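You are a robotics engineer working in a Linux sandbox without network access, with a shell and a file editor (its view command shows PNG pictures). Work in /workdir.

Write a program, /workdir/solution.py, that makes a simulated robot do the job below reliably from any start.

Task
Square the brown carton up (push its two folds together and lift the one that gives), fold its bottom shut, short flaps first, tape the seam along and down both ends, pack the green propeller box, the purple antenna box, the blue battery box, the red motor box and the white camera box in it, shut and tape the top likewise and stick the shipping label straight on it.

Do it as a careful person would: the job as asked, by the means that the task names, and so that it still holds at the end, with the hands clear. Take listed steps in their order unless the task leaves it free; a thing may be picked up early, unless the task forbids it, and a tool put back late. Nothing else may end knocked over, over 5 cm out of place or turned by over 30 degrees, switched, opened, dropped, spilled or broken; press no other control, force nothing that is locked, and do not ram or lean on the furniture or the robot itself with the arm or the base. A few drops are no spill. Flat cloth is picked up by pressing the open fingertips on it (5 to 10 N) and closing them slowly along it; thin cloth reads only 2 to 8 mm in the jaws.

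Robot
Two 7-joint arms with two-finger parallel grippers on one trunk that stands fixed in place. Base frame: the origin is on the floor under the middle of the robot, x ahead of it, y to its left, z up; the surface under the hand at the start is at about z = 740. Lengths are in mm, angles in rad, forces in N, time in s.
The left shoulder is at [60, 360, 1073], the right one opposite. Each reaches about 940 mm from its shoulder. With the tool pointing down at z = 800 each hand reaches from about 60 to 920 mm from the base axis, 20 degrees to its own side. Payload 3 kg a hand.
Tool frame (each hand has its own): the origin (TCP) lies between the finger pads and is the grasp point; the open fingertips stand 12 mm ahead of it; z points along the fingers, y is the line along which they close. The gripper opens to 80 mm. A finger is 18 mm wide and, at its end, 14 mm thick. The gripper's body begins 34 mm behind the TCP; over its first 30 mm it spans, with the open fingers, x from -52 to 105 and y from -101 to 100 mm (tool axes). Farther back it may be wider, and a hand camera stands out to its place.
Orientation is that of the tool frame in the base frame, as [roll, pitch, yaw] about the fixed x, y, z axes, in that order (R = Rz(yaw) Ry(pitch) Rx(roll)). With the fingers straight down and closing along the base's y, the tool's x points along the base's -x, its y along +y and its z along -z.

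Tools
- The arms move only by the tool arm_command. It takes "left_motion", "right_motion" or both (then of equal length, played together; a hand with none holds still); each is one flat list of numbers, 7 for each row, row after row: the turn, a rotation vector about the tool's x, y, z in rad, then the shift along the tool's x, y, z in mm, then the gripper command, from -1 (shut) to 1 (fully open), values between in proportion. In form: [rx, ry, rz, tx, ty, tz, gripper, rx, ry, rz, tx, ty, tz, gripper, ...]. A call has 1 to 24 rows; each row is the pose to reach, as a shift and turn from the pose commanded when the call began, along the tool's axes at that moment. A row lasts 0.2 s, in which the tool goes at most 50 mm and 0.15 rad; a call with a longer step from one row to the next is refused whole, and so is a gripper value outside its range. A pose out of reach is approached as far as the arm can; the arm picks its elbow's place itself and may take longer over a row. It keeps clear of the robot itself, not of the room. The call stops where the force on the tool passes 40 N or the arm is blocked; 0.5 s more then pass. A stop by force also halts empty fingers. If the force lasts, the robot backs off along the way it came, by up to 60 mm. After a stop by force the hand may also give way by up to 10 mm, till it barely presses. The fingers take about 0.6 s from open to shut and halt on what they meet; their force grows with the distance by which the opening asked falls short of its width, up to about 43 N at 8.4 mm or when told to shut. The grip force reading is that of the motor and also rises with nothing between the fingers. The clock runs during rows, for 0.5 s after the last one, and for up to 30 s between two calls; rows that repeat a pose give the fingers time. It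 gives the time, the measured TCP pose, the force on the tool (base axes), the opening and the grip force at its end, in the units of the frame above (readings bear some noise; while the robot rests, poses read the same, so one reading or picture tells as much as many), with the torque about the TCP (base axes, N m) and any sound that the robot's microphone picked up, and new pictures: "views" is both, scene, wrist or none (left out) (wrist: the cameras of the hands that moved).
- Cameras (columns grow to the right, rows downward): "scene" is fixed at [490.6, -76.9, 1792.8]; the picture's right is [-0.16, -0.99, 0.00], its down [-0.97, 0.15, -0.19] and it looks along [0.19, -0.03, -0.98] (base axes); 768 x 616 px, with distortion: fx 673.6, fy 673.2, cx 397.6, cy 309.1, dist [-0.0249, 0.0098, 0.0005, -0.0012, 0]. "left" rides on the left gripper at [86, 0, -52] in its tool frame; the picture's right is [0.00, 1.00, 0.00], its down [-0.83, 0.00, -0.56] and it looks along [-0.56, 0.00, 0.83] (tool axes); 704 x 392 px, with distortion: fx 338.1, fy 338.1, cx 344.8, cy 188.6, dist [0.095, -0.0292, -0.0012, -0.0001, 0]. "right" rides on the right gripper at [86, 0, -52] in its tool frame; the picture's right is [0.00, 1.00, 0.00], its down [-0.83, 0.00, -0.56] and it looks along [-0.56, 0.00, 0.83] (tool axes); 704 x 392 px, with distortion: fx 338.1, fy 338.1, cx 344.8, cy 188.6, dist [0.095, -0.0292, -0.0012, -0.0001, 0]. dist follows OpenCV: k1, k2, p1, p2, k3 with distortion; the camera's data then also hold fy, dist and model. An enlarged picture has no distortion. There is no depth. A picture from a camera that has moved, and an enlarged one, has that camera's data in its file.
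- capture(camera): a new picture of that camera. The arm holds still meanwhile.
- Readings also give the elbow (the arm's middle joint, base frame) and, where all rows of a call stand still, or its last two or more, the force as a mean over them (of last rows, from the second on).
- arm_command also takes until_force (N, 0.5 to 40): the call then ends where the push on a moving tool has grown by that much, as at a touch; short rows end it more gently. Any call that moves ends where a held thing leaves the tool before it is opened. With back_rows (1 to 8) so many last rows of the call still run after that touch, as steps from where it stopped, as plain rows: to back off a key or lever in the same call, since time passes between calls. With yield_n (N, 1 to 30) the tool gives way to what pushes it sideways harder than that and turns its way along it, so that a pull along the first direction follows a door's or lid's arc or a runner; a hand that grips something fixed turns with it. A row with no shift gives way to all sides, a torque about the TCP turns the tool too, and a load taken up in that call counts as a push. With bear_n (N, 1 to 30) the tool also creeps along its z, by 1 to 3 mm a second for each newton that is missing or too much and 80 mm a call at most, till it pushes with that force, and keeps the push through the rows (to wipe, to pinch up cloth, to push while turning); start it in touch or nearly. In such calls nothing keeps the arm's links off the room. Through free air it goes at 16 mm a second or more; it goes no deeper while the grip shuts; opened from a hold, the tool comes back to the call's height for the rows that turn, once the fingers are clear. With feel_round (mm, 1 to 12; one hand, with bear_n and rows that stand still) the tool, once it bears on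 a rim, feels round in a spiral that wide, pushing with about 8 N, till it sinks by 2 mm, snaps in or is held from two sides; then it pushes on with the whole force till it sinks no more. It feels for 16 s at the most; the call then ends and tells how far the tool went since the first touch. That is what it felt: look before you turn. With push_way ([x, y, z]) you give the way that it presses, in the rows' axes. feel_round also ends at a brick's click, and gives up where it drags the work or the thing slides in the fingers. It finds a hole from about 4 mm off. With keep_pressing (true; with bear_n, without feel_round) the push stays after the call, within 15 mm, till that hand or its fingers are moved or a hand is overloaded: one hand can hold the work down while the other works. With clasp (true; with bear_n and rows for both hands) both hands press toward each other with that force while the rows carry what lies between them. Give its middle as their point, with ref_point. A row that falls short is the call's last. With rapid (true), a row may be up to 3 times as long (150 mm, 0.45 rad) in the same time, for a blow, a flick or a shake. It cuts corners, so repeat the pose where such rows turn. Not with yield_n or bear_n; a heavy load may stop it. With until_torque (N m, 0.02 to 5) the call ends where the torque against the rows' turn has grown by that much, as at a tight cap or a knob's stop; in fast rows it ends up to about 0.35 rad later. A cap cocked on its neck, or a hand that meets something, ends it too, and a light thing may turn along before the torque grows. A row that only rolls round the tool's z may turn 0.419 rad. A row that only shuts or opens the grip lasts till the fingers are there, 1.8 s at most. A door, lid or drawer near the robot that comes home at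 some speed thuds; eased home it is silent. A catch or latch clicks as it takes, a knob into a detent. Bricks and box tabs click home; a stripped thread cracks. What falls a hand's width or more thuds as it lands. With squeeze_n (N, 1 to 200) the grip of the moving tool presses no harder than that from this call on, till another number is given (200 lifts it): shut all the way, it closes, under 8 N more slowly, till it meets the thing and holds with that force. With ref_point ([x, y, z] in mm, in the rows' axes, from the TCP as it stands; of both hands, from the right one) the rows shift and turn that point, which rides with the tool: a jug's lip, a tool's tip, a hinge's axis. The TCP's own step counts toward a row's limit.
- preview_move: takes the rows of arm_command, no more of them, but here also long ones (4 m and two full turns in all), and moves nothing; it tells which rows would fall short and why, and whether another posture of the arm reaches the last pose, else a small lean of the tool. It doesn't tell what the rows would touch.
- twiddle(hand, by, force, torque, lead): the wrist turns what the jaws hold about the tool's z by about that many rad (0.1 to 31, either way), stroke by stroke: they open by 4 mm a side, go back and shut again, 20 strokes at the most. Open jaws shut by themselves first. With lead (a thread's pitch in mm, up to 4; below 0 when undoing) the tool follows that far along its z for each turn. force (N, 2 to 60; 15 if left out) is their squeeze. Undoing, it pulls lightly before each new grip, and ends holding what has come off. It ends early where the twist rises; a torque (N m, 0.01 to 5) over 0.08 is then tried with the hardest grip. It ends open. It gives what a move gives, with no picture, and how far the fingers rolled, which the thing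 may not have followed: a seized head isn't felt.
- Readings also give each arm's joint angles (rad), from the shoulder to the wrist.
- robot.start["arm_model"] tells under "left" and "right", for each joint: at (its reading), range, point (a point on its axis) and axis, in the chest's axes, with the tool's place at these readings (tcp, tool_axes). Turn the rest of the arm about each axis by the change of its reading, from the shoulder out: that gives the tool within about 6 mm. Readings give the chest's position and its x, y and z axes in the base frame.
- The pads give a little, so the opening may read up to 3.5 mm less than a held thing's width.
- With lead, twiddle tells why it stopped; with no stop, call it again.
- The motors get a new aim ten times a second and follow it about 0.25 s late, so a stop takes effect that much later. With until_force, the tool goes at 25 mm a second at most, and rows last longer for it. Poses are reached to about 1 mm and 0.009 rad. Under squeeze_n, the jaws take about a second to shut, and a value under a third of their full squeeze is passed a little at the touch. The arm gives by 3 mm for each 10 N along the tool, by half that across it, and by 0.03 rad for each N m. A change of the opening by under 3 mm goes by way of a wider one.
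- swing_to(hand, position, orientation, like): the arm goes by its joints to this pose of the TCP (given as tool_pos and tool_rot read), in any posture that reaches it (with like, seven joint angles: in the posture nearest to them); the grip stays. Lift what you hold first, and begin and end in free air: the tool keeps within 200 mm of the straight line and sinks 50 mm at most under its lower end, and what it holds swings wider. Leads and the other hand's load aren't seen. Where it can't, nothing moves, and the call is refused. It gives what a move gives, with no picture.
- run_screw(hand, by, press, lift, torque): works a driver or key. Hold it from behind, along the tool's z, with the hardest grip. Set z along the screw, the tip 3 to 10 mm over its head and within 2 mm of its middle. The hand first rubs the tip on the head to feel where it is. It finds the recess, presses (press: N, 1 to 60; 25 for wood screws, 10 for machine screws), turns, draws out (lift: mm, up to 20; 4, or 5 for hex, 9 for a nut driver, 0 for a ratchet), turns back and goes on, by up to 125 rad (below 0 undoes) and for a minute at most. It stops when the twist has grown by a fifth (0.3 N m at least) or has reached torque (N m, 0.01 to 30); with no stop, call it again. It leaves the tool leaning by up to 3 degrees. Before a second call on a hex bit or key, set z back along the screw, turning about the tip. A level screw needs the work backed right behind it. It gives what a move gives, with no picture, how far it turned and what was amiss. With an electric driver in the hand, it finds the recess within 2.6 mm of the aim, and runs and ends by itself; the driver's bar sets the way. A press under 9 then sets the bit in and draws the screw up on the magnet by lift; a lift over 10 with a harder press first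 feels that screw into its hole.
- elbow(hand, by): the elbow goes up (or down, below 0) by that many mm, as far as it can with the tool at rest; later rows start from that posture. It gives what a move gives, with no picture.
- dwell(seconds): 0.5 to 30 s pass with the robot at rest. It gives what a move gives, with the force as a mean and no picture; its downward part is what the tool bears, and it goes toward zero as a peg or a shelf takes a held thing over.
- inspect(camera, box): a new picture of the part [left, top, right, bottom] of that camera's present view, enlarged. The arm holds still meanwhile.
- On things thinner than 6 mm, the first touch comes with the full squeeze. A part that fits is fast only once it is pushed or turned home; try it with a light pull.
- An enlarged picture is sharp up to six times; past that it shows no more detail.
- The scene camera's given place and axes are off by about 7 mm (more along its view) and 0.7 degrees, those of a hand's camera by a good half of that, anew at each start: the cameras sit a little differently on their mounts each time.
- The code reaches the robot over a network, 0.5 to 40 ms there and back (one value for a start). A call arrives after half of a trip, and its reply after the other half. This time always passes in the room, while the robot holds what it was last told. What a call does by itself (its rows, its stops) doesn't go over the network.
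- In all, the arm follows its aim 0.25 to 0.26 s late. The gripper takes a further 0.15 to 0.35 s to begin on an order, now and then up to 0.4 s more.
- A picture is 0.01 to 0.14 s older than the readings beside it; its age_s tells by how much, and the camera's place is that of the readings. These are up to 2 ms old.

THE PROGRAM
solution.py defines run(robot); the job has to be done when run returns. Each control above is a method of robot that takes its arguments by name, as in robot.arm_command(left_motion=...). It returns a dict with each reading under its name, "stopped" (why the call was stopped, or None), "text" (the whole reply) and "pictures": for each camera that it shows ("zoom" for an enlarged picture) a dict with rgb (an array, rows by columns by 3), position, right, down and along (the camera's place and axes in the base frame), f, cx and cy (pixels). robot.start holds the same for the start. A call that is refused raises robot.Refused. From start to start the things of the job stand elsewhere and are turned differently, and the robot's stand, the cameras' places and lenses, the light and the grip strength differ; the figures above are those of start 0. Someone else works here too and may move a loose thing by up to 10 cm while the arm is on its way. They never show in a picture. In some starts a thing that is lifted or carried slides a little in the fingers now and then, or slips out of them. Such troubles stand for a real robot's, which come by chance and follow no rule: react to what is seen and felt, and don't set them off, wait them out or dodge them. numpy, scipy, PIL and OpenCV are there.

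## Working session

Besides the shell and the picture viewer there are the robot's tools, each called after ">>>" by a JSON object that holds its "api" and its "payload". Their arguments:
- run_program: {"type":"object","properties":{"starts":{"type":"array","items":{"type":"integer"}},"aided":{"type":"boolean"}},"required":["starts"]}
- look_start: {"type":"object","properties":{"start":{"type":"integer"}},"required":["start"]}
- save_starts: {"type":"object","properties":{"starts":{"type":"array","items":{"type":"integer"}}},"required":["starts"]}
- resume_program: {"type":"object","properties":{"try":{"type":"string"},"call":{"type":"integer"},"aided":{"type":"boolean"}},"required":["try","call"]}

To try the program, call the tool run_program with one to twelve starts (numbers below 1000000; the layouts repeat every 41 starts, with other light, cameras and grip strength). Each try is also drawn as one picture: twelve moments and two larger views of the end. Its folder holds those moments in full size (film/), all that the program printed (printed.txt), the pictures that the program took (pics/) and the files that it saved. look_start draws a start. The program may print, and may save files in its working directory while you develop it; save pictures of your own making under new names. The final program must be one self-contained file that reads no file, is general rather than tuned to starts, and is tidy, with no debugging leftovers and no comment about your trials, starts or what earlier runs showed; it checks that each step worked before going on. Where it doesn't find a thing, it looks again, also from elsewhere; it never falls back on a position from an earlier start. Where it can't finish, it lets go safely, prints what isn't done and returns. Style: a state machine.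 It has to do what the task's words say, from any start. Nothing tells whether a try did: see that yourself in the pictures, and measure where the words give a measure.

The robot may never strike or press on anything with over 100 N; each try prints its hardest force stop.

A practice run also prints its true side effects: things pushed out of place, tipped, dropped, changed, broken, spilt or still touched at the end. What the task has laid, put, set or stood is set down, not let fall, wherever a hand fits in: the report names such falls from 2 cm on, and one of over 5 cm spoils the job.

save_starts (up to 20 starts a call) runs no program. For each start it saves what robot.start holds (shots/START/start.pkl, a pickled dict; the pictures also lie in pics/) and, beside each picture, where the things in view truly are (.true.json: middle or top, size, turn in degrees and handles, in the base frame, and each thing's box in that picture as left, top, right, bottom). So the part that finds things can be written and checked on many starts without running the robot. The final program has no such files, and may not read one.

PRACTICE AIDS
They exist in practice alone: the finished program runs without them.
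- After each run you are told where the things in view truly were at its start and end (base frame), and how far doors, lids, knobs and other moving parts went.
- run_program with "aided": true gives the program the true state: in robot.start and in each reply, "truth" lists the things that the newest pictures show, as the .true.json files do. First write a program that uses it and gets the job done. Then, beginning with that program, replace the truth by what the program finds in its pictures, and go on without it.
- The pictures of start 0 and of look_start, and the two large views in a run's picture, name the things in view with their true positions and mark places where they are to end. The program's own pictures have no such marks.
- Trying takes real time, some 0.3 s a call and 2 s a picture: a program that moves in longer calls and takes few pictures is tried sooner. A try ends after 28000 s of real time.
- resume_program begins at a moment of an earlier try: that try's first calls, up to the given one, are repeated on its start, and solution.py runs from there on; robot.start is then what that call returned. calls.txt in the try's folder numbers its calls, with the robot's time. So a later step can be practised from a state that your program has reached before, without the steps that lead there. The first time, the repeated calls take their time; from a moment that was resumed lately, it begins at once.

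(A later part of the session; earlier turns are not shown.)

>>> {"api": "run_program", "payload": {"starts": [21,3,10], "aided": true}}

```text
start 21: the program ran to its end; ended at 230 s after 132 calls; force stops 0; side effects: none; picture: runs/047_start21/film.png
truly, at the start (base frame, mm): brown carton middle [638.0, -160.0, 742.0], turned -90.0 degrees; green propeller box middle [617.0, 77.0, 752.0], turned 122.0 degrees; brown carton inside top [593.0, -160.0, 818.0], turned -90.0 degrees; purple antenna box middle [625.0, 169.0, 753.0], turned 80.0 degrees; blue battery box middle [382.0, 27.0, 756.0], turned -137.0 degrees; red motor box middle [518.0, 18.0, 757.0], turned -85.0 degrees; white camera box middle [620.0, -10.0, 756.0], turned -17.0 degrees; shipping label middle [775.0, 52.0, 815.0], turned -67.0 degrees; brown carton back wall middle [639.0, -310.0, 751.0], turned to 178.0 degrees (shut 90.0, open 0.0); brown carton back bottom flap middle [550.0, -310.0, 751.0], turned to 0.0 degrees (shut 90.0, open 0.0); brown carton back top flap middle [728.0, -309.0, 751.0], turned to 0.0 degrees (shut 90.0, open 0.0); folded orange t-shirt middle [635.0, 353.0, 792.0], turned -90.0 degrees; brown carton front bottom flap middle [549.0, -160.0, 742.0], turned to 0.0 degrees (shut 90.0, open 0.0); brown carton left wall middle [638.0, -130.0, 748.0], turned to 2.0 degrees (shut 90.0, open 0.0); red tape gun middle [625.0, -505.0, 769.0], turned 19.0 degrees; brown carton left bottom flap middle [553.0, -130.0, 748.0], turned to 0.0 degrees (shut 90.0, open 0.0)
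truly, at the end (base frame, mm): brown carton middle [462.0, -130.0, 866.0], turned -155.0 degrees; green propeller box middle [617.0, 77.0, 752.0], turned 122.0 degrees; brown carton inside top [495.0, -200.0, 911.0], turned -155.0 degrees; purple antenna box middle [625.0, 169.0, 753.0], turned 80.0 degrees; blue battery box middle [355.0, 75.0, 756.0], turned -135.0 degrees; shipping label middle [775.0, 52.0, 815.0], turned -67.0 degrees; brown carton front bottom flap middle [462.0, -130.0, 955.0], turned to -1.4 degrees (shut 90.0, open 0.0); brown carton back bottom flap middle [522.0, -273.0, 955.0], turned to -0.2 degrees (shut 90.0, open 0.0); brown carton right bottom flap middle [430.0, -232.0, 919.0], turned to 81.5 degrees (shut 90.0, open 0.0); brown carton left bottom flap middle [554.0, -171.0, 915.0], turned to 88.0 degrees (shut 90.0, open 0.0); brown carton back wall middle [521.0, -272.0, 866.0], turned to 92.6 degrees (shut 90.0, open 0.0); brown carton right wall middle [395.0, -247.0, 866.0], turned to 87.4 degrees (shut 90.0, open 0.0); brown carton left wall middle [589.0, -156.0, 866.0], turned to 87.4 degrees (shut 90.0, open 0.0); brown carton front top flap middle [463.0, -131.0, 778.0], turned to 0.4 degrees (shut 90.0, open 0.0); brown carton back top flap middle [521.0, -272.0, 778.0], turned to 0.7 degrees (shut 90.0, open 0.0); brown carton right top flap middle [395.0, -246.0, 782.0], turned to -0.0 degrees (shut 90.0, open 0.0)
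truly, parts that move: brown carton back wall turns from 90 (shut) to 0 (open) degrees: 178 at the start, 75.6 to 178 on the way, 92.6 at the end; brown carton back bottom flap turns from 90 (shut) to 0 (open) degrees: 0 at the start, -1.3 to 0.2 on the way, -0.2 at the end; brown carton back top flap turns from 90 (shut) to 0 (open) degrees: 0 at the start, 0 to 0.7 on the way, 0.7 at the end; brown carton front bottom flap turns from 90 (shut) to 0 (open) degrees: 0 at the start, -1.4 to 0.1 on the way, -1.4 at the end; brown carton left wall turns from 90 (shut) to 0 (open) degrees: 2 at the start, 2 to 104.4 on the way, 87.4 at the end; brown carton left bottom flap turns from 90 (shut) to 0 (open) degrees: 0 at the start, 0 to 118.3 on the way, 88 at the end; brown carton right bottom flap turns from 90 (shut) to 0 (open) degrees: -0 at the start, -0 to 110.6 on the way, 81.5 at the end; brown carton right top flap turns from 90 (shut) to 0 (open) degrees: -0 at the start, -0 to -0 on the way, -0 at the end
end t 230 calls 132

start 3: the program ran to its end; ended at 220 s after 120 calls; force stops 0; side effects: none; picture: runs/047_start3/film.png
truly, at the start (base frame, mm): brown carton middle [554.0, -208.0, 742.0], turned -163.0 degrees; green propeller box middle [689.0, -13.0, 752.0], turned -123.0 degrees; brown carton inside top [541.0, -166.0, 818.0], turned -163.0 degrees; purple antenna box middle [620.0, 94.0, 753.0], turned -82.0 degrees; blue battery box middle [452.0, -12.0, 756.0], turned 142.0 degrees; red motor box middle [441.0, 89.0, 757.0], turned 71.0 degrees; white camera box middle [520.0, 91.0, 756.0], turned 57.0 degrees; shipping label middle [804.0, 6.0, 815.0], turned -77.0 degrees; folded orange t-shirt middle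 [635.0, 303.0, 792.0], turned -90.0 degrees; folded orange t-shirt middle [635.0, 298.0, 771.0], turned -89.0 degrees; folded orange t-shirt middle [635.0, 303.0, 750.0], turned -91.0 degrees; brown carton back wall middle [411.0, -252.0, 751.0], turned to 178.0 degrees (shut 90.0, open 0.0); brown carton back bottom flap middle [385.0, -167.0, 751.0], turned to 0.0 degrees (shut 90.0, open 0.0); brown carton back top flap middle [437.0, -337.0, 751.0], turned to 0.0 degrees (shut 90.0, open 0.0); brown carton left wall middle [583.0, -200.0, 748.0], turned to 2.0 degrees (shut 90.0, open 0.0); brown carton front bottom flap middle [528.0, -123.0, 742.0], turned to 0.0 degrees (shut 90.0, open 0.0)
truly, at the end (base frame, mm): brown carton middle [461.0, -144.0, 866.0], turned -155.0 degrees; green propeller box middle [689.0, -13.0, 752.0], turned -123.0 degrees; brown carton inside top [493.0, -214.0, 911.0], turned -155.0 degrees; purple antenna box middle [620.0, 94.0, 753.0], turned -82.0 degrees; blue battery box middle [407.0, 310.0, 756.0], turned 135.0 degrees; red motor box middle [357.0, 187.0, 757.0], turned 90.0 degrees; shipping label middle [804.0, 6.0, 815.0], turned -77.0 degrees; brown carton back bottom flap middle [519.0, -286.0, 955.0], turned to -0.1 degrees (shut 90.0, open 0.0); brown carton front bottom flap middle [461.0, -144.0, 955.0], turned to 0.1 degrees (shut 90.0, open 0.0); brown carton left bottom flap middle [552.0, -185.0, 920.0], turned to 80.2 degrees (shut 90.0, open 0.0); brown carton right bottom flap middle [428.0, -246.0, 915.0], turned to 88.1 degrees (shut 90.0, open 0.0); brown carton back wall middle [519.0, -286.0, 866.0], turned to 92.6 degrees (shut 90.0, open 0.0); brown carton left wall middle [587.0, -171.0, 866.0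], turned to 87.4 degrees (shut 90.0, open 0.0); brown carton right wall middle [393.0, -260.0, 866.0], turned to 87.4 degrees (shut 90.0, open 0.0); brown carton back top flap middle [519.0, -286.0, 778.0], turned to 0.4 degrees (shut 90.0, open 0.0); brown carton front top flap middle [461.0, -145.0, 778.0], turned to 0.5 degrees (shut 90.0, open 0.0)
truly, parts that move: brown carton back wall turns from 90 (shut) to 0 (open) degrees: 178 at the start, 74.9 to 178 on the way, 92.6 at the end; brown carton back bottom flap turns from 90 (shut) to 0 (open) degrees: 0 at the start, -0.2 to 0 on the way, -0.1 at the end; brown carton back top flap turns from 90 (shut) to 0 (open) degrees: 0 at the start, 0 to 0.4 on the way, 0.4 at the end; brown carton left wall turns from 90 (shut) to 0 (open) degrees: 2 at the start, 2 to 105.1 on the way, 87.4 at the end; brown carton front bottom flap turns from 90 (shut) to 0 (open) degrees: 0 at the start, 0 to 0.1 on the way, 0.1 at the end; brown carton left top flap turns from 90 (shut) to 0 (open) degrees: 0 at the start, 0 to 0 on the way, 0 at the end; brown carton front top flap turns from 90 (shut) to 0 (open) degrees: 0 at the start, 0 to 0.5 on the way, 0.5 at the end; brown carton right top flap turns from 90 (shut) to 0 (open) degrees: -0 at the start, -0 to -0 on the way, -0 at the end
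end t 220 calls 120

start 10: the program ran to its end; ended at 132 s after 72 calls; force stops 0; side effects: order right is still touched; order left is still touched; picture: runs/047_start10/film.png
truly, at the start (base frame, mm): brown carton middle [606.0, -146.0, 742.0], turned -83.0 degrees; green propeller box middle [439.0, 158.0, 752.0], turned -68.0 degrees; brown carton inside top [562.0, -151.0, 818.0], turned -83.0 degrees; purple antenna box middle [574.0, 217.0, 753.0], turned 83.0 degrees; blue battery box middle [684.0, 34.0, 756.0], turned 32.0 degrees; red motor box middle [686.0, 132.0, 757.0], turned 99.0 degrees; white camera box middle [535.0, 108.0, 756.0], turned 104.0 degrees; shipping label middle [799.0, 154.0, 815.0], turned -75.0 degrees; folded orange t-shirt middle [685.0, 403.0, 792.0], turned -90.0 degrees; folded orange t-shirt middle [685.0, 398.0, 771.0], turned -89.0 degrees; folded orange t-shirt middle [685.0, 404.0, 750.0], turned -91.0 degrees; brown carton back bottom flap middle [536.0, -305.0, 751.0], turned to 0.0 degrees (shut 90.0, open 0.0); brown carton front bottom flap middle [518.0, -156.0, 742.0], turned to 0.0 degrees (shut 90.0, open 0.0); brown carton left bottom flap middle [519.0, -126.0, 748.0], turned to 0.0 degrees (shut 90.0, open 0.0); label feeder middle [831.0, 163.0, 777.0], turned -75.0 degrees; brown carton right bottom flap middle [543.0, -335.0, 744.0], turned to -0.0 degrees (shut 90.0, open 0.0)
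truly, at the end (base frame, mm): brown carton middle [442.0, -138.0, 789.0], turned -89.0 degrees; green propeller box middle [439.0, 158.0, 752.0], turned -68.0 degrees; brown carton inside top [398.0, -134.0, 866.0], turned -89.0 degrees; purple antenna box middle [574.0, 217.0, 753.0], turned 83.0 degrees; blue battery box middle [684.0, 34.0, 756.0], turned 32.0 degrees; red motor box middle [686.0, 132.0, 757.0], turned 99.0 degrees; shipping label middle [799.0, 154.0, 815.0], turned -75.0 degrees; brown carton left wall middle [441.0, -33.0, 858.0], turned to 84.9 degrees (shut 90.0, open 0.0); brown carton right wall middle [445.0, -246.0, 873.0], turned to 84.9 degrees (shut 90.0, open 0.0); brown carton left bottom flap middle [356.0, -34.0, 859.0], turned to 0.0 degrees (shut 90.0, open 0.0); brown carton left top flap middle [526.0, -32.0, 857.0], turned to 0.0 degrees (shut 90.0, open 0.0); brown carton right bottom flap middle [360.0, -247.0, 874.0], turned to 0.0 degrees (shut 90.0, open 0.0); brown carton right top flap middle [529.0, -245.0, 872.0], turned to -0.0 degrees (shut 90.0, open 0.0); brown carton back wall middle [444.0, -141.0, 942.0], turned to 95.1 degrees (shut 90.0, open 0.0); brown carton back bottom flap middle [355.0, -142.0, 943.0], turned to 0.0 degrees (shut 90.0, open 0.0); brown carton back top flap middle [533.0, -139.0, 941.0], turned to 0.0 degrees (shut 90.0, open 0.0)
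truly, parts that move: brown carton back bottom flap turns from 90 (shut) to 0 (open) degrees: 0 at the start, 0 to 0 on the way, 0 at the end; brown carton front bottom flap turns from 90 (shut) to 0 (open) degrees: 0 at the start, 0 to 0.1 on the way, 0.1 at the end; brown carton left bottom flap turns from 90 (shut) to 0 (open) degrees: 0 at the start, 0 to 0 on the way, 0 at the end; brown carton right bottom flap turns from 90 (shut) to 0 (open) degrees: -0 at the start, -0 to -0 on the way, 0 at the end; brown carton back wall turns from 90 (shut) to 0 (open) degrees: 178 at the start, 76.6 to 178 on the way, 95.1 at the end; brown carton right wall turns from 90 (shut) to 0 (open) degrees: 2 at the start, 2 to 103.4 on the way, 84.9 at the end; brown carton back top flap turns from 90 (shut) to 0 (open) degrees: 0 at the start, 0 to 0 on the way, 0 at the end; brown carton right top flap turns from 90 (shut) to 0 (open) degrees: -0 at the start, -0 to -0 on the way, -0 at the end
assess: the carton is not to be seen
dev stop: stand the left hand fell 62 mm short call 72
end t 132 calls 72
```

```bash
cd /workdir; cat > dev/lg.sh <<'E'
#!/bin/bash
# lg.sh run from to : compact call lines
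awk -v a=$2 -v b=$3 '{ if ($1 ~ /^[0-9]+$/) n=$1; if (n>=a && n<=b) print }' runs/$1/log.txt | sed -E 's/ q\[[^]]*\]//g; s/, /,/g; s/  +/ /g' | cut -c1-${4:-220}
E
chmod +x dev/lg.sh; for s in 21 3 10; do echo == $s; grep -v '^[0-9]' runs/047_start$s/log.txt | grep -v '^     sure\|^  File\|^    [a-z~^ ]' | sed 's/, /,/g' | cut -c1-230; done
```

```text
== 21
STATE survey call 0 t 0
   MOUNT0 left True [0.0,0.0,-0.0] [3.9,0.4,-8.0]
   MOUNT0 right True [0.05,0.0,-0.07] [4.0,3.2,-8.1]
   FIT flat [638.7,-235.1,0.3] [0.0,0.0,0.0,0.0] skew 0.0 ev 0.46 rad 0 cpu 0.6 true c[638.0,-160.0,742.0] y-90.0 t0 bbf=0 btf=0 bw=178 fbf=0 lbf=0 ltf=0 lw=2 rbf=-0 rtf=-0
   MOUNT left [0.1,-0.37,0.06] [3.9,0.4,-8.0]
   MOUNT right [0.11,-0.16,-0.03] [4.0,3.2,-8.1]
   FIT flat [638.3,-236.0,0.3] [0.0,0.0,0.0,0.0] skew 0.0 ev 0.51 rad 0 cpu 0.3 true c[638.0,-160.0,742.0] y-90.0 t0 bbf=0 btf=0 bw=178 fbf=0 lbf=0 ltf=0 lw=2 rbf=-0 rtf=-0
   REC gun True [625.5,-504.0,18.8] cpu 0.3 true ([625.0,-505.0,769.0],19.0,0)
   REC feeder False [] cpu 0.0 true ([775.0,52.0,815.0],23.0,0)
   REC feeder True [775.7,49.9,22.9] cpu 0.5 true ([775.0,52.0,815.0],23.0,0)
   REC green True [616.7,75.2,31.7] cpu 0.5 true ([617.0,77.0,752.0],212.0,0)
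   REC purple True [624.4,167.3,169.3] cpu 0.3 true ([625.0,169.0,753.0],170.0,0)
   REC blue True [381.1,25.4,132.5] cpu 0.4 true ([382.0,27.0,756.0],-47.0,0)
   REC red True [517.4,16.9,95.3] cpu 0.9 true ([518.0,18.0,757.0],5.0,0)
   REC white True [619.5,-11.9,-16.6] cpu 5.5 true ([620.0,-10.0,756.0],73.0,0)
   PLAN edge 164.0 spot [490.0,-200.0,25.0] sq [440.0,-245.0,0.0] {'board': [821.0,-248.0,2.0],'shirts': [635.0,344.0,5.0],'gun': [626.0,-504.0,19.0],'feeder': [776.0,50.0,23.0],'green': [617.0,75.0,32.0],'purple': [624.0,167.0,16
STATE clear call 18 t 26
   MOVE blue left True [381.1,25.4,771.0] [355.0,75.0,135.0] cpu 0.4
   REC blue True [382.8,26.0,132.5] cpu 0.2 true ([382.0,27.0,756.0],-47.0,0)
   REC blue True [354.6,75.8,134.7] cpu 0.2 true ([355.0,75.0,756.0],-45.0,0)
STATE clear call 33 t 58
   MOVE red left True [517.4,16.9,773.0] [505.0,100.0,135.0] cpu 0.6
   REC red True [518.6,17.6,95.4] cpu 0.2 true ([518.0,18.0,757.0],5.0,0)
   REC red True [504.3,98.6,134.9] cpu 0.3 true ([504.0,99.0,757.0],45.0,0)
STATE clear call 49 t 80
   MOVE white left True [619.5,-11.9,771.0] [430.0,150.0,-45.0] cpu 1.3
   REC white True [620.8,-11.0,-17.0] cpu 0.2 true ([620.0,-10.0,756.0],73.0,0)
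   REC white True [427.5,148.3,-45.0] cpu 0.2 true ([427.0,149.0,756.0],45.0,0)
STATE clear call 65 t 104
STATE slide call 65 t 104
   FIT flat [638.6,-234.5,0.5] [0.0,0.0,0.0,0.0] skew 0.0 ev 0.49 rad 0 cpu 0.4 true c[638.0,-160.0,742.0] y-90.0 t0 bbf=0 btf=0 bw=178 fbf=0 ftf=0 lbf=0 ltf=0 lw=2 rbf=-0 rtf=-0
   FIT flat [444.0,-247.5,-0.2] [0.0,0.0,0.0,0.0] skew 0.0 ev 0.49 rad 0 cpu 0.4 true c[444.0,-169.0,742.0] y-90.0 t0 bbf=0 btf=0 bw=178 fbf=0.1 ftf=0.1 lbf=0 ltf=0 lw=2 rbf=-0 rtf=-0
STATE slide call 80 t 130
   FIT flat [443.9,-244.4,0.1] [0.0,0.0,0.0,0.0] skew 0.0 ev 0.51 rad 0 cpu 0.4 true c[444.0,-169.0,742.0] y-90.0 t0 bbf=0 btf=0 bw=178 fbf=0.1 ftf=0.1 lbf=0 ltf=0 lw=2 rbf=-0 rtf=-0
STATE square call 84 t 133
   FIT flat [443.9,-243.0,-0.0] [0.0,0.0,0.0,0.0] skew 0.0 ev 0.46 rad 0 cpu 0.5 true c[444.0,-169.0,742.0] y-90.0 t0 mid[444.0,-244.0,746.0] bbf=0 btf=0 bw=178 fbf=0.1 ftf=0.1 lbf=0 ltf=0 lw=2 rbf=-0 rtf=-0 rw=2
STATE assess call 97 t 163
   FIT lying [444.2,-196.7,0.5] [3.0,1.0,-2.0,1.0] skew -14.8 ev 0.47 rad 0 cpu 0.5 true c[443.0,-173.0,742.0] y-90.0 t0 mid[443.5,-195.0,815.5] bbf=0 btf=0 bw=107.4 fbf=0.1 ftf=0.1 lbf=0 ltf=0 lw=72.6 rbf=-0 rtf=-0 rw=72.6
   FIT flat [456.4,-252.0,-6.1] [0.0,0.0,0.0,0.0] skew 0.0 ev 0.05 rad 0 cpu 0.1 true c[443.0,-173.0,742.0] y-90.0 t0 mid[443.5,-195.0,815.5] bbf=0 btf=0 bw=107.4 fbf=0.1 ftf=0.1 lbf=0 ltf=0 lw=72.6 rbf=-0 rtf=-0 rw=72.6
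STATE stand call 101 t 165
STATE assess call 108 t 183
   FIT inverted [493.0,-201.6,115.0] [1.0,-3.0,3.0,-2.0] skew 3.1 ev 0.48 rad 0 cpu 1.8 true c[420.0,-230.0,866.0] y-65.0 t90 mid[490.5,-199.5,866.0] bbf=0 btf=0 bw=91.6 fbf=0.1 ftf=0.1 lbf=0 ltf=0 lw=88.4 rbf=-0 rtf=-0 rw=88.4
   FIT lying [507.5,-225.1,113.1] [3.0,5.0,-16.0,5.0] skew -11.0 ev 0.15 rad 0 cpu 0.2 true c[420.0,-230.0,866.0] y-65.0 t90 mid[490.5,-199.5,866.0] bbf=0 btf=0 bw=91.6 fbf=0.1 ftf=0.1 lbf=0 ltf=0 lw=88.4 rbf=-0 rtf=-0 rw=88.4
STATE fold_shorts call 112 t 188
   FIT inverted [493.9,-205.3,114.5] [81.0,88.0,-2.0,-2.0] skew 0.9 ev 0.56 rad 0 cpu 1.8 true c[423.0,-234.0,866.0] y-65.0 t90 mid[493.5,-204.5,866.0] bbf=-1.3 btf=0 bw=91.9 fbf=-1.4 ftf=0.1 lbf=88.1 ltf=0 lw=88.1 rbf=81.7 rtf=-0
STATE turn call 121 t 210
   FIT inverted [492.3,-202.0,25.7] [81.0,88.0,-3.0,-2.0] skew 4.1 ev 0.58 rad 0 cpu 1.7 true c[462.0,-130.0,866.0] y-155.0 t90 mid[492.0,-201.5,866.0] bbf=-0.2 btf=0 bw=92.6 fbf=-1.4 ftf=0.4 lbf=88 ltf=0 lw=87.4 rbf=81.5 rtf=-0 r
STATE turn call 132 t 230
== 3
STATE survey call 0 t 0
   MOUNT0 left True [0.11,0.0,-0.15] [3.8,-1.3,-1.7]
   MOUNT0 right True [0.03,-0.0,-0.04] [4.3,-2.7,-9.1]
   FIT flat [482.2,-231.0,-73.2] [0.0,0.0,0.0,0.0] skew 0.0 ev 0.49 rad 0 cpu 0.6 true c[554.0,-208.0,742.0] y-163.0 t0 bbf=0 btf=0 bw=178 fbf=0 ftf=0 lbf=0 ltf=0 lw=2 rtf=-0
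   MOUNT left [-0.13,0.19,-0.31] [3.8,-1.3,-1.7]
   MOUNT right [-0.26,-0.05,-0.23] [4.3,-2.7,-9.1]
   FIT flat [483.8,-229.9,-73.0] [0.0,0.0,0.0,0.0] skew 0.0 ev 0.54 rad 0 cpu 0.3 true c[554.0,-208.0,742.0] y-163.0 t0 bbf=0 btf=0 bw=178 fbf=0 ftf=0 lbf=0 ltf=0 lw=2 rtf=-0
   REC gun True [583.1,-493.5,-1.7] cpu 0.3 true ([581.0,-494.0,769.0],-2.0,0)
   REC feeder True [807.2,6.6,13.4] cpu 0.6 true ([804.0,6.0,815.0],13.0,0)
   REC green True [690.1,-12.5,146.6] cpu 0.8 true ([689.0,-13.0,752.0],-33.0,0)
   REC purple True [621.8,94.2,8.3] cpu 0.3 true ([620.0,94.0,753.0],8.0,0)
   REC blue True [453.8,-10.9,52.9] cpu 0.8 true ([452.0,-12.0,756.0],232.0,0)
   REC red True [443.2,90.0,71.2] cpu 0.6 true ([441.0,89.0,757.0],161.0,0)
   REC white True [522.0,91.0,57.1] cpu 3.5 true ([520.0,91.0,756.0],147.0,0)
   PLAN edge 168.0 spot [490.0,-215.0,25.0] sq [440.0,-140.0,0.0] {'board': [810.0,-343.0,4.0],'shirts': [638.0,297.0,4.0],'gun': [583.0,-494.0,-2.0],'feeder': [807.0,7.0,13.0],'green': [690.0,-13.0,147.0],'purple': [622.0,94.0,8.
STATE clear call 16 t 20
   MOVE blue left True [453.8,-10.9,771.0] [330.0,135.0,45.0] cpu 1.6
   REC blue True [462.7,6.3,53.9] cpu 0.2 true ([464.0,11.0,756.0],233.0,0)
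STATE clear call 19 t 43
   MOVE blue left True [462.7,6.3,771.0] [330.0,135.0,45.0] cpu 1.5
   REC blue True [480.3,39.2,54.2] cpu 0.4 true ([479.0,39.0,756.0],234.0,0)
STATE clear call 22 t 48
   MOVE red left True [443.2,90.0,773.0] [355.0,185.0,90.0] cpu 1.2
   REC red True [441.1,89.1,70.4] cpu 0.2 true ([441.0,89.0,757.0],161.0,0)
   REC red True [357.1,186.4,89.8] cpu 0.2 true ([357.0,187.0,757.0],180.0,0)
STATE clear call 38 t 73
   MOVE blue left True [480.3,39.2,771.0] [405.0,310.0,45.0] cpu 2.5
   REC blue True [479.1,37.4,53.7] cpu 0.2 true ([479.0,39.0,756.0],234.0,0)
   REC blue True [407.5,310.5,45.3] cpu 0.2 true ([407.0,310.0,756.0],225.0,0)
STATE clear call 54 t 100
STATE slide call 54 t 100
   FIT flat [483.7,-229.4,-73.0] [0.0,0.0,0.0,0.0] skew 0.0 ev 0.53 rad 0 cpu 0.5 true c[554.0,-208.0,742.0] y-163.0 t0 bbf=0 btf=0 bw=178 fbf=0 ftf=0 lbf=0 ltf=0 lw=2 rbf=-0 rtf=-0
   FIT flat [443.5,-143.1,-0.5] [0.0,0.0,0.0,0.0] skew 0.0 ev 0.48 rad 0 cpu 0.4 true c[554.0,-208.0,742.0] y-163.0 t0 bbf=0 btf=0 bw=178 fbf=0.1 ftf=0.1 lbf=0 ltf=0 lw=2 rbf=-0 rtf=-0
STATE slide call 68 t 122
   FIT flat [443.2,-142.9,-0.6] [0.0,0.0,0.0,0.0] skew 0.0 ev 0.48 rad 0 cpu 0.5 true c[554.0,-208.0,742.0] y-163.0 t0 bbf=0 btf=0 bw=178 fbf=0.1 ftf=0.1 lbf=0 ltf=0 lw=2 rbf=-0 rtf=-0
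STATE square call 72 t 125
   FIT flat [443.0,-144.5,-0.6] [0.0,0.0,0.0,0.0] skew 0.0 ev 0.45 rad 0 cpu 0.4 true c[443.0,-68.0,742.0] y-91.0 t0 mid[442.0,-143.5,746.0] bbf=0 btf=0 bw=178 fbf=0.1 ftf=0.1 lbf=0 ltf=0 lw=2 rbf=0 rtf=-0 rw=2
STATE assess call 85 t 154
   FIT lying [442.6,-102.6,-0.3] [-1.0,1.0,-2.0,1.0] skew -17.8 ev 0.51 rad 0 cpu 0.5 true c[441.0,-81.0,742.0] y-91.0 t0 mid[440.5,-103.5,815.5] bbf=0 btf=0 bw=107.6 fbf=0.1 ftf=0.1 lbf=0 ltf=0 lw=72.4 rbf=0 rtf=-0 rw=72.4
   FIT flat [431.2,-125.8,4.7] [0.0,0.0,0.0,0.0] skew 0.0 ev -0.05 rad 0 cpu 0.1 true c[441.0,-81.0,742.0] y-91.0 t0 mid[440.5,-103.5,815.5] bbf=0 btf=0 bw=107.6 fbf=0.1 ftf=0.1 lbf=0 ltf=0 lw=72.4 rbf=0 rtf=-0 rw=72.4
STATE stand call 89 t 157
STATE assess call 96 t 174
   FIT inverted [488.6,-218.5,115.2] [-1.0,-2.0,-1.0,-2.0] skew 4.2 ev 0.42 rad 0 cpu 1.9 true c[417.0,-248.0,866.0] y-66.0 t90 mid[488.0,-217.5,866.0] bbf=0 btf=0 bw=91.3 fbf=0.1 ftf=0.1 lbf=0 ltf=0 lw=88.7 rbf=0 rtf=-0 rw=88.7
   FIT lying [500.9,-233.6,112.9] [8.0,9.0,-2.0,-13.0] skew -10.3 ev 0.15 rad 0 cpu 0.2 true c[417.0,-248.0,866.0] y-66.0 t90 mid[488.0,-217.5,866.0] bbf=0 btf=0 bw=91.3 fbf=0.1 ftf=0.1 lbf=0 ltf=0 lw=88.7 rbf=0 rtf=-0 rw=88.7
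STATE fold_shorts call 100 t 178
   FIT inverted [490.7,-218.0,114.5] [89.0,80.0,-1.0,-0.0] skew 0.4 ev 0.58 rad 0 cpu 2.0 true c[419.0,-248.0,866.0] y-65.0 t90 mid[489.5,-218.0,866.0] bbf=0 btf=0 bw=91.5 fbf=0.1 ftf=0.1 lbf=80.3 ltf=0 lw=88.5 rbf=88.1 rtf=-0 rw=
STATE turn call 109 t 200
   FIT inverted [491.0,-213.6,24.9] [90.0,81.0,-1.0,1.0] skew 3.8 ev 0.58 rad 0 cpu 1.7 true c[461.0,-144.0,866.0] y-155.0 t90 mid[490.0,-215.5,866.0] bbf=-0.1 btf=0.4 bw=92.6 fbf=0.1 ftf=0.1 lbf=80.2 ltf=0 lw=87.4 rbf=88.1 rtf=-0
STATE turn call 120 t 220
== 10
STATE survey call 0 t 0
   MOUNT0 left True [-0.06,0.0,0.09] [3.6,0.0,-4.8]
   MOUNT0 right True [0.08,0.0,-0.12] [-2.7,1.5,4.0]
   FIT flat [614.6,-219.2,6.8] [0.0,0.0,0.0,0.0] skew 0.0 ev 0.50 rad 0 cpu 0.5 true c[606.0,-146.0,742.0] y-83.0 t0 mid[615.5,-220.5,746.0] bbf=0 btf=0 bw=178 fbf=0 lbf=0 ltf=0 lw=2 rbf=-0 rtf=-0 rw=2
   MOUNT left [-0.07,-0.07,0.09] [3.6,0.0,-4.8]
   MOUNT right [0.09,0.4,-0.11] [-2.7,1.5,4.1]
   FIT flat [614.8,-220.4,6.6] [0.0,0.0,0.0,0.0] skew 0.0 ev 0.49 rad 0 cpu 0.3 true c[606.0,-146.0,742.0] y-83.0 t0 mid[615.5,-220.5,746.0] bbf=0 btf=0 bw=178 fbf=0 lbf=0 ltf=0 lw=2 rbf=-0 rtf=-0 rw=2
   REC gun True [681.3,-514.3,8.2] cpu 0.8 true ([682.0,-514.0,769.0],8.0,0)
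   REC feeder True [799.5,155.4,14.7] cpu 0.8 true ([799.0,154.0,815.0],15.0,0)
   REC green True [438.1,157.8,22.1] cpu 0.3 true ([439.0,158.0,752.0],22.0,0)
   REC purple True [573.4,216.9,-7.0] cpu 0.3 true ([574.0,217.0,753.0],173.0,0)
   REC blue True [684.0,34.1,121.6] cpu 0.6 true ([684.0,34.0,756.0],122.0,0)
   REC red True [684.7,132.8,9.4] cpu 0.6 true ([686.0,132.0,757.0],189.0,0)
   REC white True [534.5,108.8,101.9] cpu 5.1 true ([535.0,108.0,756.0],194.0,0)
   PLAN edge 292.0 spot [502.0,-110.0,30.0] sq [440.0,-155.0,0.0] {'board': [839.0,-159.0,4.0],'shirts': [685.0,413.0,-1.0],'gun': [681.0,-514.0,8.0],'feeder': [799.0,155.0,15.0],'green': [438.0,158.0,22.0],'purple': [573.0,217.0,
STATE clear call 16 t 18
STATE slide call 16 t 18
   FIT flat [615.1,-220.4,6.7] [0.0,0.0,0.0,0.0] skew 0.0 ev 0.49 rad 0 cpu 0.5 true c[606.0,-146.0,742.0] y-83.0 t0 mid[615.5,-220.5,746.0] bbf=0 btf=0 bw=178 fbf=0 ftf=0 lbf=0 ltf=0 lw=2 rbf=-0 rtf=-0 rw=2
   FIT flat [442.0,-157.4,0.4] [0.0,0.0,0.0,0.0] skew 0.0 ev 0.52 rad 0 cpu 0.5 true c[606.0,-146.0,742.0] y-83.0 t0 mid[443.5,-157.0,746.0] bbf=0 btf=0 bw=178 fbf=0 ftf=0 lbf=0 ltf=0 lw=2 rbf=0 rtf=-0 rw=2
STATE slide call 30 t 58
   FIT flat [442.2,-157.1,0.3] [0.0,0.0,0.0,0.0] skew 0.0 ev 0.52 rad 0 cpu 0.5 true c[606.0,-146.0,742.0] y-83.0 t0 mid[443.5,-157.0,746.0] bbf=0 btf=0 bw=178 fbf=0 ftf=0 lbf=0 ltf=0 lw=2 rbf=0 rtf=-0 rw=2
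STATE square call 34 t 60
   FIT flat [442.2,-158.9,0.2] [0.0,0.0,0.0,0.0] skew 0.0 ev 0.51 rad 0 cpu 0.5 true c[444.0,-82.0,742.0] y-90.0 t0 mid[443.5,-157.0,746.0] bbf=0 btf=0 bw=178 fbf=0 ftf=0 lbf=0 ltf=0 lw=2 rbf=0 rtf=-0 rw=2
STATE assess call 47 t 90
   FIT lying [437.2,-100.2,0.2] [-0.0,-1.0,0.0,1.0] skew -12.2 ev 0.21 rad 0 cpu 0.5 true c[444.0,-82.0,742.0] y-90.0 t0 mid[443.0,-117.5,811.0] bbf=0 btf=0 bw=115.9 fbf=0 ftf=0 lbf=0 ltf=0 lw=64.1 rbf=0 rtf=-0 rw=64.1
   FIT flat [439.4,-154.6,0.1] [0.0,0.0,0.0,0.0] skew 0.0 ev 0.01 rad 0 cpu 0.1 true c[444.0,-82.0,742.0] y-90.0 t0 mid[443.0,-117.5,811.0] bbf=0 btf=0 bw=115.9 fbf=0 ftf=0 lbf=0 ltf=0 lw=64.1 rbf=0 rtf=-0 rw=64.1
   FIT lying [449.0,-129.2,0.4] [-12.0,10.0,-7.0,3.0] skew -10.3 ev 0.24 rad 130 cpu 0.7 true c[444.0,-82.0,742.0] y-90.0 t0 mid[443.0,-117.5,811.0] bbf=0 btf=0 bw=115.9 fbf=0 ftf=0 lbf=0 ltf=0 lw=64.1 rbf=0 rtf=-0 rw=64.1
   FIT flat [351.0,-71.9,-90.2] [0.0,0.0,0.0,0.0] skew 0.0 ev 0.13 rad 130 cpu 1.0 true c[444.0,-82.0,742.0] y-90.0 t0 mid[443.0,-117.5,811.0] bbf=0 btf=0 bw=115.9 fbf=0 ftf=0 lbf=0 ltf=0 lw=64.1 rbf=0 rtf=-0 rw=64.1
   FIT lying [437.2,-105.8,0.5] [4.0,-0.0,4.0,-0.0] skew -13.4 ev 0.23 rad 0 cpu 0.5 true c[444.0,-82.0,742.0] y-90.0 t0 mid[443.0,-117.5,811.0] bbf=0 btf=0 bw=115.9 fbf=0 ftf=0 lbf=0 ltf=0 lw=64.1 rbf=0 rtf=-0 rw=64.1
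   FIT flat [439.0,-154.8,-0.1] [0.0,0.0,0.0,0.0] skew 0.0 ev 0.00 rad 0 cpu 0.1 true c[444.0,-82.0,742.0] y-90.0 t0 mid[443.0,-117.5,811.0] bbf=0 btf=0 bw=115.9 fbf=0 ftf=0 lbf=0 ltf=0 lw=64.1 rbf=0 rtf=-0 rw=64.1
   FIT lying [448.7,-129.2,0.2] [-12.0,7.0,4.0,3.0] skew -10.2 ev 0.24 rad 130 cpu 0.8 true c[444.0,-82.0,742.0] y-90.0 t0 mid[443.0,-117.5,811.0] bbf=0 btf=0 bw=115.9 fbf=0 ftf=0 lbf=0 ltf=0 lw=64.1 rbf=0 rtf=-0 rw=64.1
   FIT flat [350.8,-76.3,-89.7] [0.0,0.0,0.0,0.0] skew 0.0 ev 0.12 rad 130 cpu 0.9 true c[444.0,-82.0,742.0] y-90.0 t0 mid[443.0,-117.5,811.0] bbf=0 btf=0 bw=115.9 fbf=0 ftf=0 lbf=0 ltf=0 lw=64.1 rbf=0 rtf=-0 rw=64.1
   FIT lying [438.4,-98.1,0.6] [2.0,1.0,1.0,1.0] skew -10.9 ev 0.21 rad 0 cpu 0.5 true c[444.0,-82.0,742.0] y-90.0 t0 mid[443.0,-117.5,811.0] bbf=0 btf=0 bw=115.9 fbf=0 ftf=0 lbf=0 ltf=0 lw=64.1 rbf=0 rtf=-0 rw=64.1
   FIT flat [464.1,-154.4,0.1] [0.0,0.0,0.0,0.0] skew 0.0 ev 0.00 rad 0 cpu 0.1 true c[444.0,-82.0,742.0] y-90.0 t0 mid[443.0,-117.5,811.0] bbf=0 btf=0 bw=115.9 fbf=0 ftf=0 lbf=0 ltf=0 lw=64.1 rbf=0 rtf=-0 rw=64.1
   FIT lying [449.0,-128.9,0.5] [-9.0,7.0,7.0,2.0] skew -13.7 ev 0.25 rad 130 cpu 0.7 true c[444.0,-82.0,742.0] y-90.0 t0 mid[443.0,-117.5,811.0] bbf=0 btf=0 bw=115.9 fbf=0 ftf=0 lbf=0 ltf=0 lw=64.1 rbf=0 rtf=-0 rw=64.1
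   FIT flat [515.1,-158.1,-177.4] [0.0,0.0,0.0,0.0] skew 0.0 ev 0.15 rad 130 cpu 1.0 true c[444.0,-82.0,742.0] y-90.0 t0 mid[443.0,-117.5,811.0] bbf=0 btf=0 bw=115.9 fbf=0 ftf=0 lbf=0 ltf=0 lw=64.1 rbf=0 rtf=-0 rw=64.1
TROUBLE assess Trouble('the carton is not to be seen')
STATE assess call 64 t 117
   FIT lying [437.2,-100.0,0.4] [0.0,-0.0,0.0,1.0] skew -12.4 ev 0.21 rad 0 cpu 0.5 true c[444.0,-82.0,742.0] y-90.0 t0 mid[443.0,-117.5,811.0] bbf=0 btf=0 bw=115.9 fbf=0 ftf=0 lbf=0 ltf=0 lw=64.1 rbf=0 rtf=-0 rw=64.1
   FIT flat [440.2,-154.3,0.1] [0.0,0.0,0.0,0.0] skew 0.0 ev -0.00 rad 0 cpu 0.1 true c[444.0,-82.0,742.0] y-90.0 t0 mid[443.0,-117.5,811.0] bbf=0 btf=0 bw=115.9 fbf=0 ftf=0 lbf=0 ltf=0 lw=64.1 rbf=0 rtf=-0 rw=64.1
   FIT lying [445.0,-124.4,-0.0] [-3.0,3.0,7.0,-1.0] skew -20.2 ev 0.33 rad 130 cpu 0.8 true c[444.0,-82.0,742.0] y-90.0 t0 mid[443.0,-117.5,811.0] bbf=0 btf=0 bw=115.9 fbf=0 ftf=0 lbf=0 ltf=0 lw=64.1 rbf=0 rtf=-0 rw=64.1
   FIT flat [465.2,-73.6,-88.8] [0.0,0.0,0.0,0.0] skew 0.0 ev 0.07 rad 130 cpu 1.1 true c[444.0,-82.0,742.0] y-90.0 t0 mid[443.0,-117.5,811.0] bbf=0 btf=0 bw=115.9 fbf=0 ftf=0 lbf=0 ltf=0 lw=64.1 rbf=0 rtf=-0 rw=64.1
STATE stand call 67 t 119
TROUBLE stand Trouble('the left hand fell 62 mm short')
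Traceback (most recent call last):
<run_path>.Trouble: the left hand fell 62 mm short
```

```bash
cd /workdir; dev/lg.sh 047_start10 35 47 200 | grep '^[0-9]'; grep -A12 'STATE stand' runs/047_start10/log.txt | cut -c1-330 | head -8;  cat dev/e1*.py | grep -n -i -A22 'def square' | head -60
```

```text
35 t62 square:1718>pictures_from:1471>travel:1468>travel:1196>rise:1175 | L [443.1,17.2,1040.8] F[0.4,0.7,-0.5] o80.0 | R [441.2,-332.0,1039.8] F[-0.6,-0.3,-0.6] o79.7
36 t64 square:1718>pictures_from:1471>travel:1468>travel:1204 | L [442.0,42.7,922.8] F[-0.8,1.2,-0.4] o80.0 | R [444.1,-357.8,928.9] F[0.4,0.5,-0.6] o79.7
37 t64 capture square:1718>pictures_from:1472>look:739>capture:732 left
38 t64 capture square:1718>pictures_from:1472>look:739>capture:732 right
39 t66 square:1724>both:1156 | L [439.0,45.1,776.1] F[0.7,-0.6,0.7] o49.8 | R [442.1,-364.7,779.5] F[-0.1,0.8,-0.6] o49.9
40 t66 square:1724>both:1156 | L [441.8,42.4,757.7] F[0.0,-0.3,0.6] o49.8 | R [444.0,-359.7,764.0] F[-0.3,-1.1,0.1] o49.9
41 t67 square:1724>both:1156 | L [442.7,38.8,753.7] F[-0.3,-0.3,-0.6] o49.8 | R [442.6,-355.5,760.2] F[-0.2,0.5,-0.3] o49.9
42 t68 square:1724>both:1156 | L [441.7,37.6,754.5] F[0.5,0.6,-0.2] o49.8 | R [442.8,-354.7,759.4] F[0.2,0.3,-0.1] o49.9
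43 t73 square:1725>both:1156 | L [442.2,0.8,868.1] F[-1.0,1.1,-0.1] o49.8 | R [443.8,-297.1,869.6] F[-0.8,-1.8,0.3] o49.9
44 t79 square:1725>both:1156 | L [441.7,22.7,824.2] F[-1.1,3.3,1.4] o49.8 | R [443.0,-222.7,902.7] F[0.5,-1.2,3.3] o49.9
45 t80 square:1725>both:1156 | L [442.2,35.5,779.2] F[0.3,4.8,2.0] o49.8 | R [442.8,-207.5,904.5] F[-0.4,-1.4,7.0] o49.9
46 t85 square:1727 | R [443.3,-307.4,952.6] F[0.0,0.8,1.1] o49.9
47 t90 square:1727 | L [441.1,94.0,878.8] F[0.5,0.4,-0.8] o49.8
STATE stand call 67 t 119
68 t127  stand:1754>carry:1601>travel:1468>travel:1204 | L [442.6, 43.6, 969.4] F[0.2, 0.1, -0.6] o60.0 q[-1.1, 1.6, 1.5, 2.8, 0.5, -0.5, 0.3] | R [442.7, -323.3, 969.8] F[0.8, -0.3, -0.7] o60.0 q[1.1, -1.0, -1.5, 2.8, 0.5, 0.6, 0.2]
69 t128  stand:1754>carry:1602>both:1598 | L [442.5, 13.7, 859.3] F[-0.2, 0.0, 0.5] o60.0 q[-0.9, 1.7, 1.2, 2.6, 0.0, -0.5, 0.4] | R [441.0, -293.2, 859.7] F[0.0, 0.4, 0.1] o60.0 q[1.4, -1.1, -1.9, 2.8, 0.5, 0.4, -0.1]
70 t129  stand:1754>carry:1603>both:1598 | L [440.4, 0.5, 859.1] F[-0.7, 0.2, 0.2] o60.0 q[-0.9, 1.7, 1.2, 2.6, -0.0, -0.5, 0.5] | R [442.5, -281.1, 859.6] F[1.4, 0.3, -0.1] o60.0 q[1.4, -1.1, -1.9, 2.8, 0.5, 0.4, -0.1]
71 t131  stand:1754>carry:1604>both:1598 | L [440.6, -11.8, 858.7] F[-4.0, 27.9, 5.9] o60.0 q[-0.8, 1.6, 1.2, 2.6, -0.1, -0.5, 0.6] | R [445.3, -269.4, 860.1] F[4.8, -23.2, 9.1] o60.9 q[1.4, -1.2, -1.9, 2.8, 0.6, 0.3, -0.1]
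72 t132  stand:1754>carry:1610>both:1598 | L [441.3, -17.7, 909.0] F[0.3, 10.5, -0.7] o60.3 q[-0.8, 1.5, 1.2, 2.6, -0.1, -0.6, 0.7] | R [444.4, -263.0, 931.8] F[-0.5, -11.2, -0.5] o60.1 q[1.3, -1.1, -1.7, 2.8, 0.6, 0.4, 0.1]
TROUBLE stand Trouble('the left hand fell 62 mm short')
Traceback (most recent call last):
```

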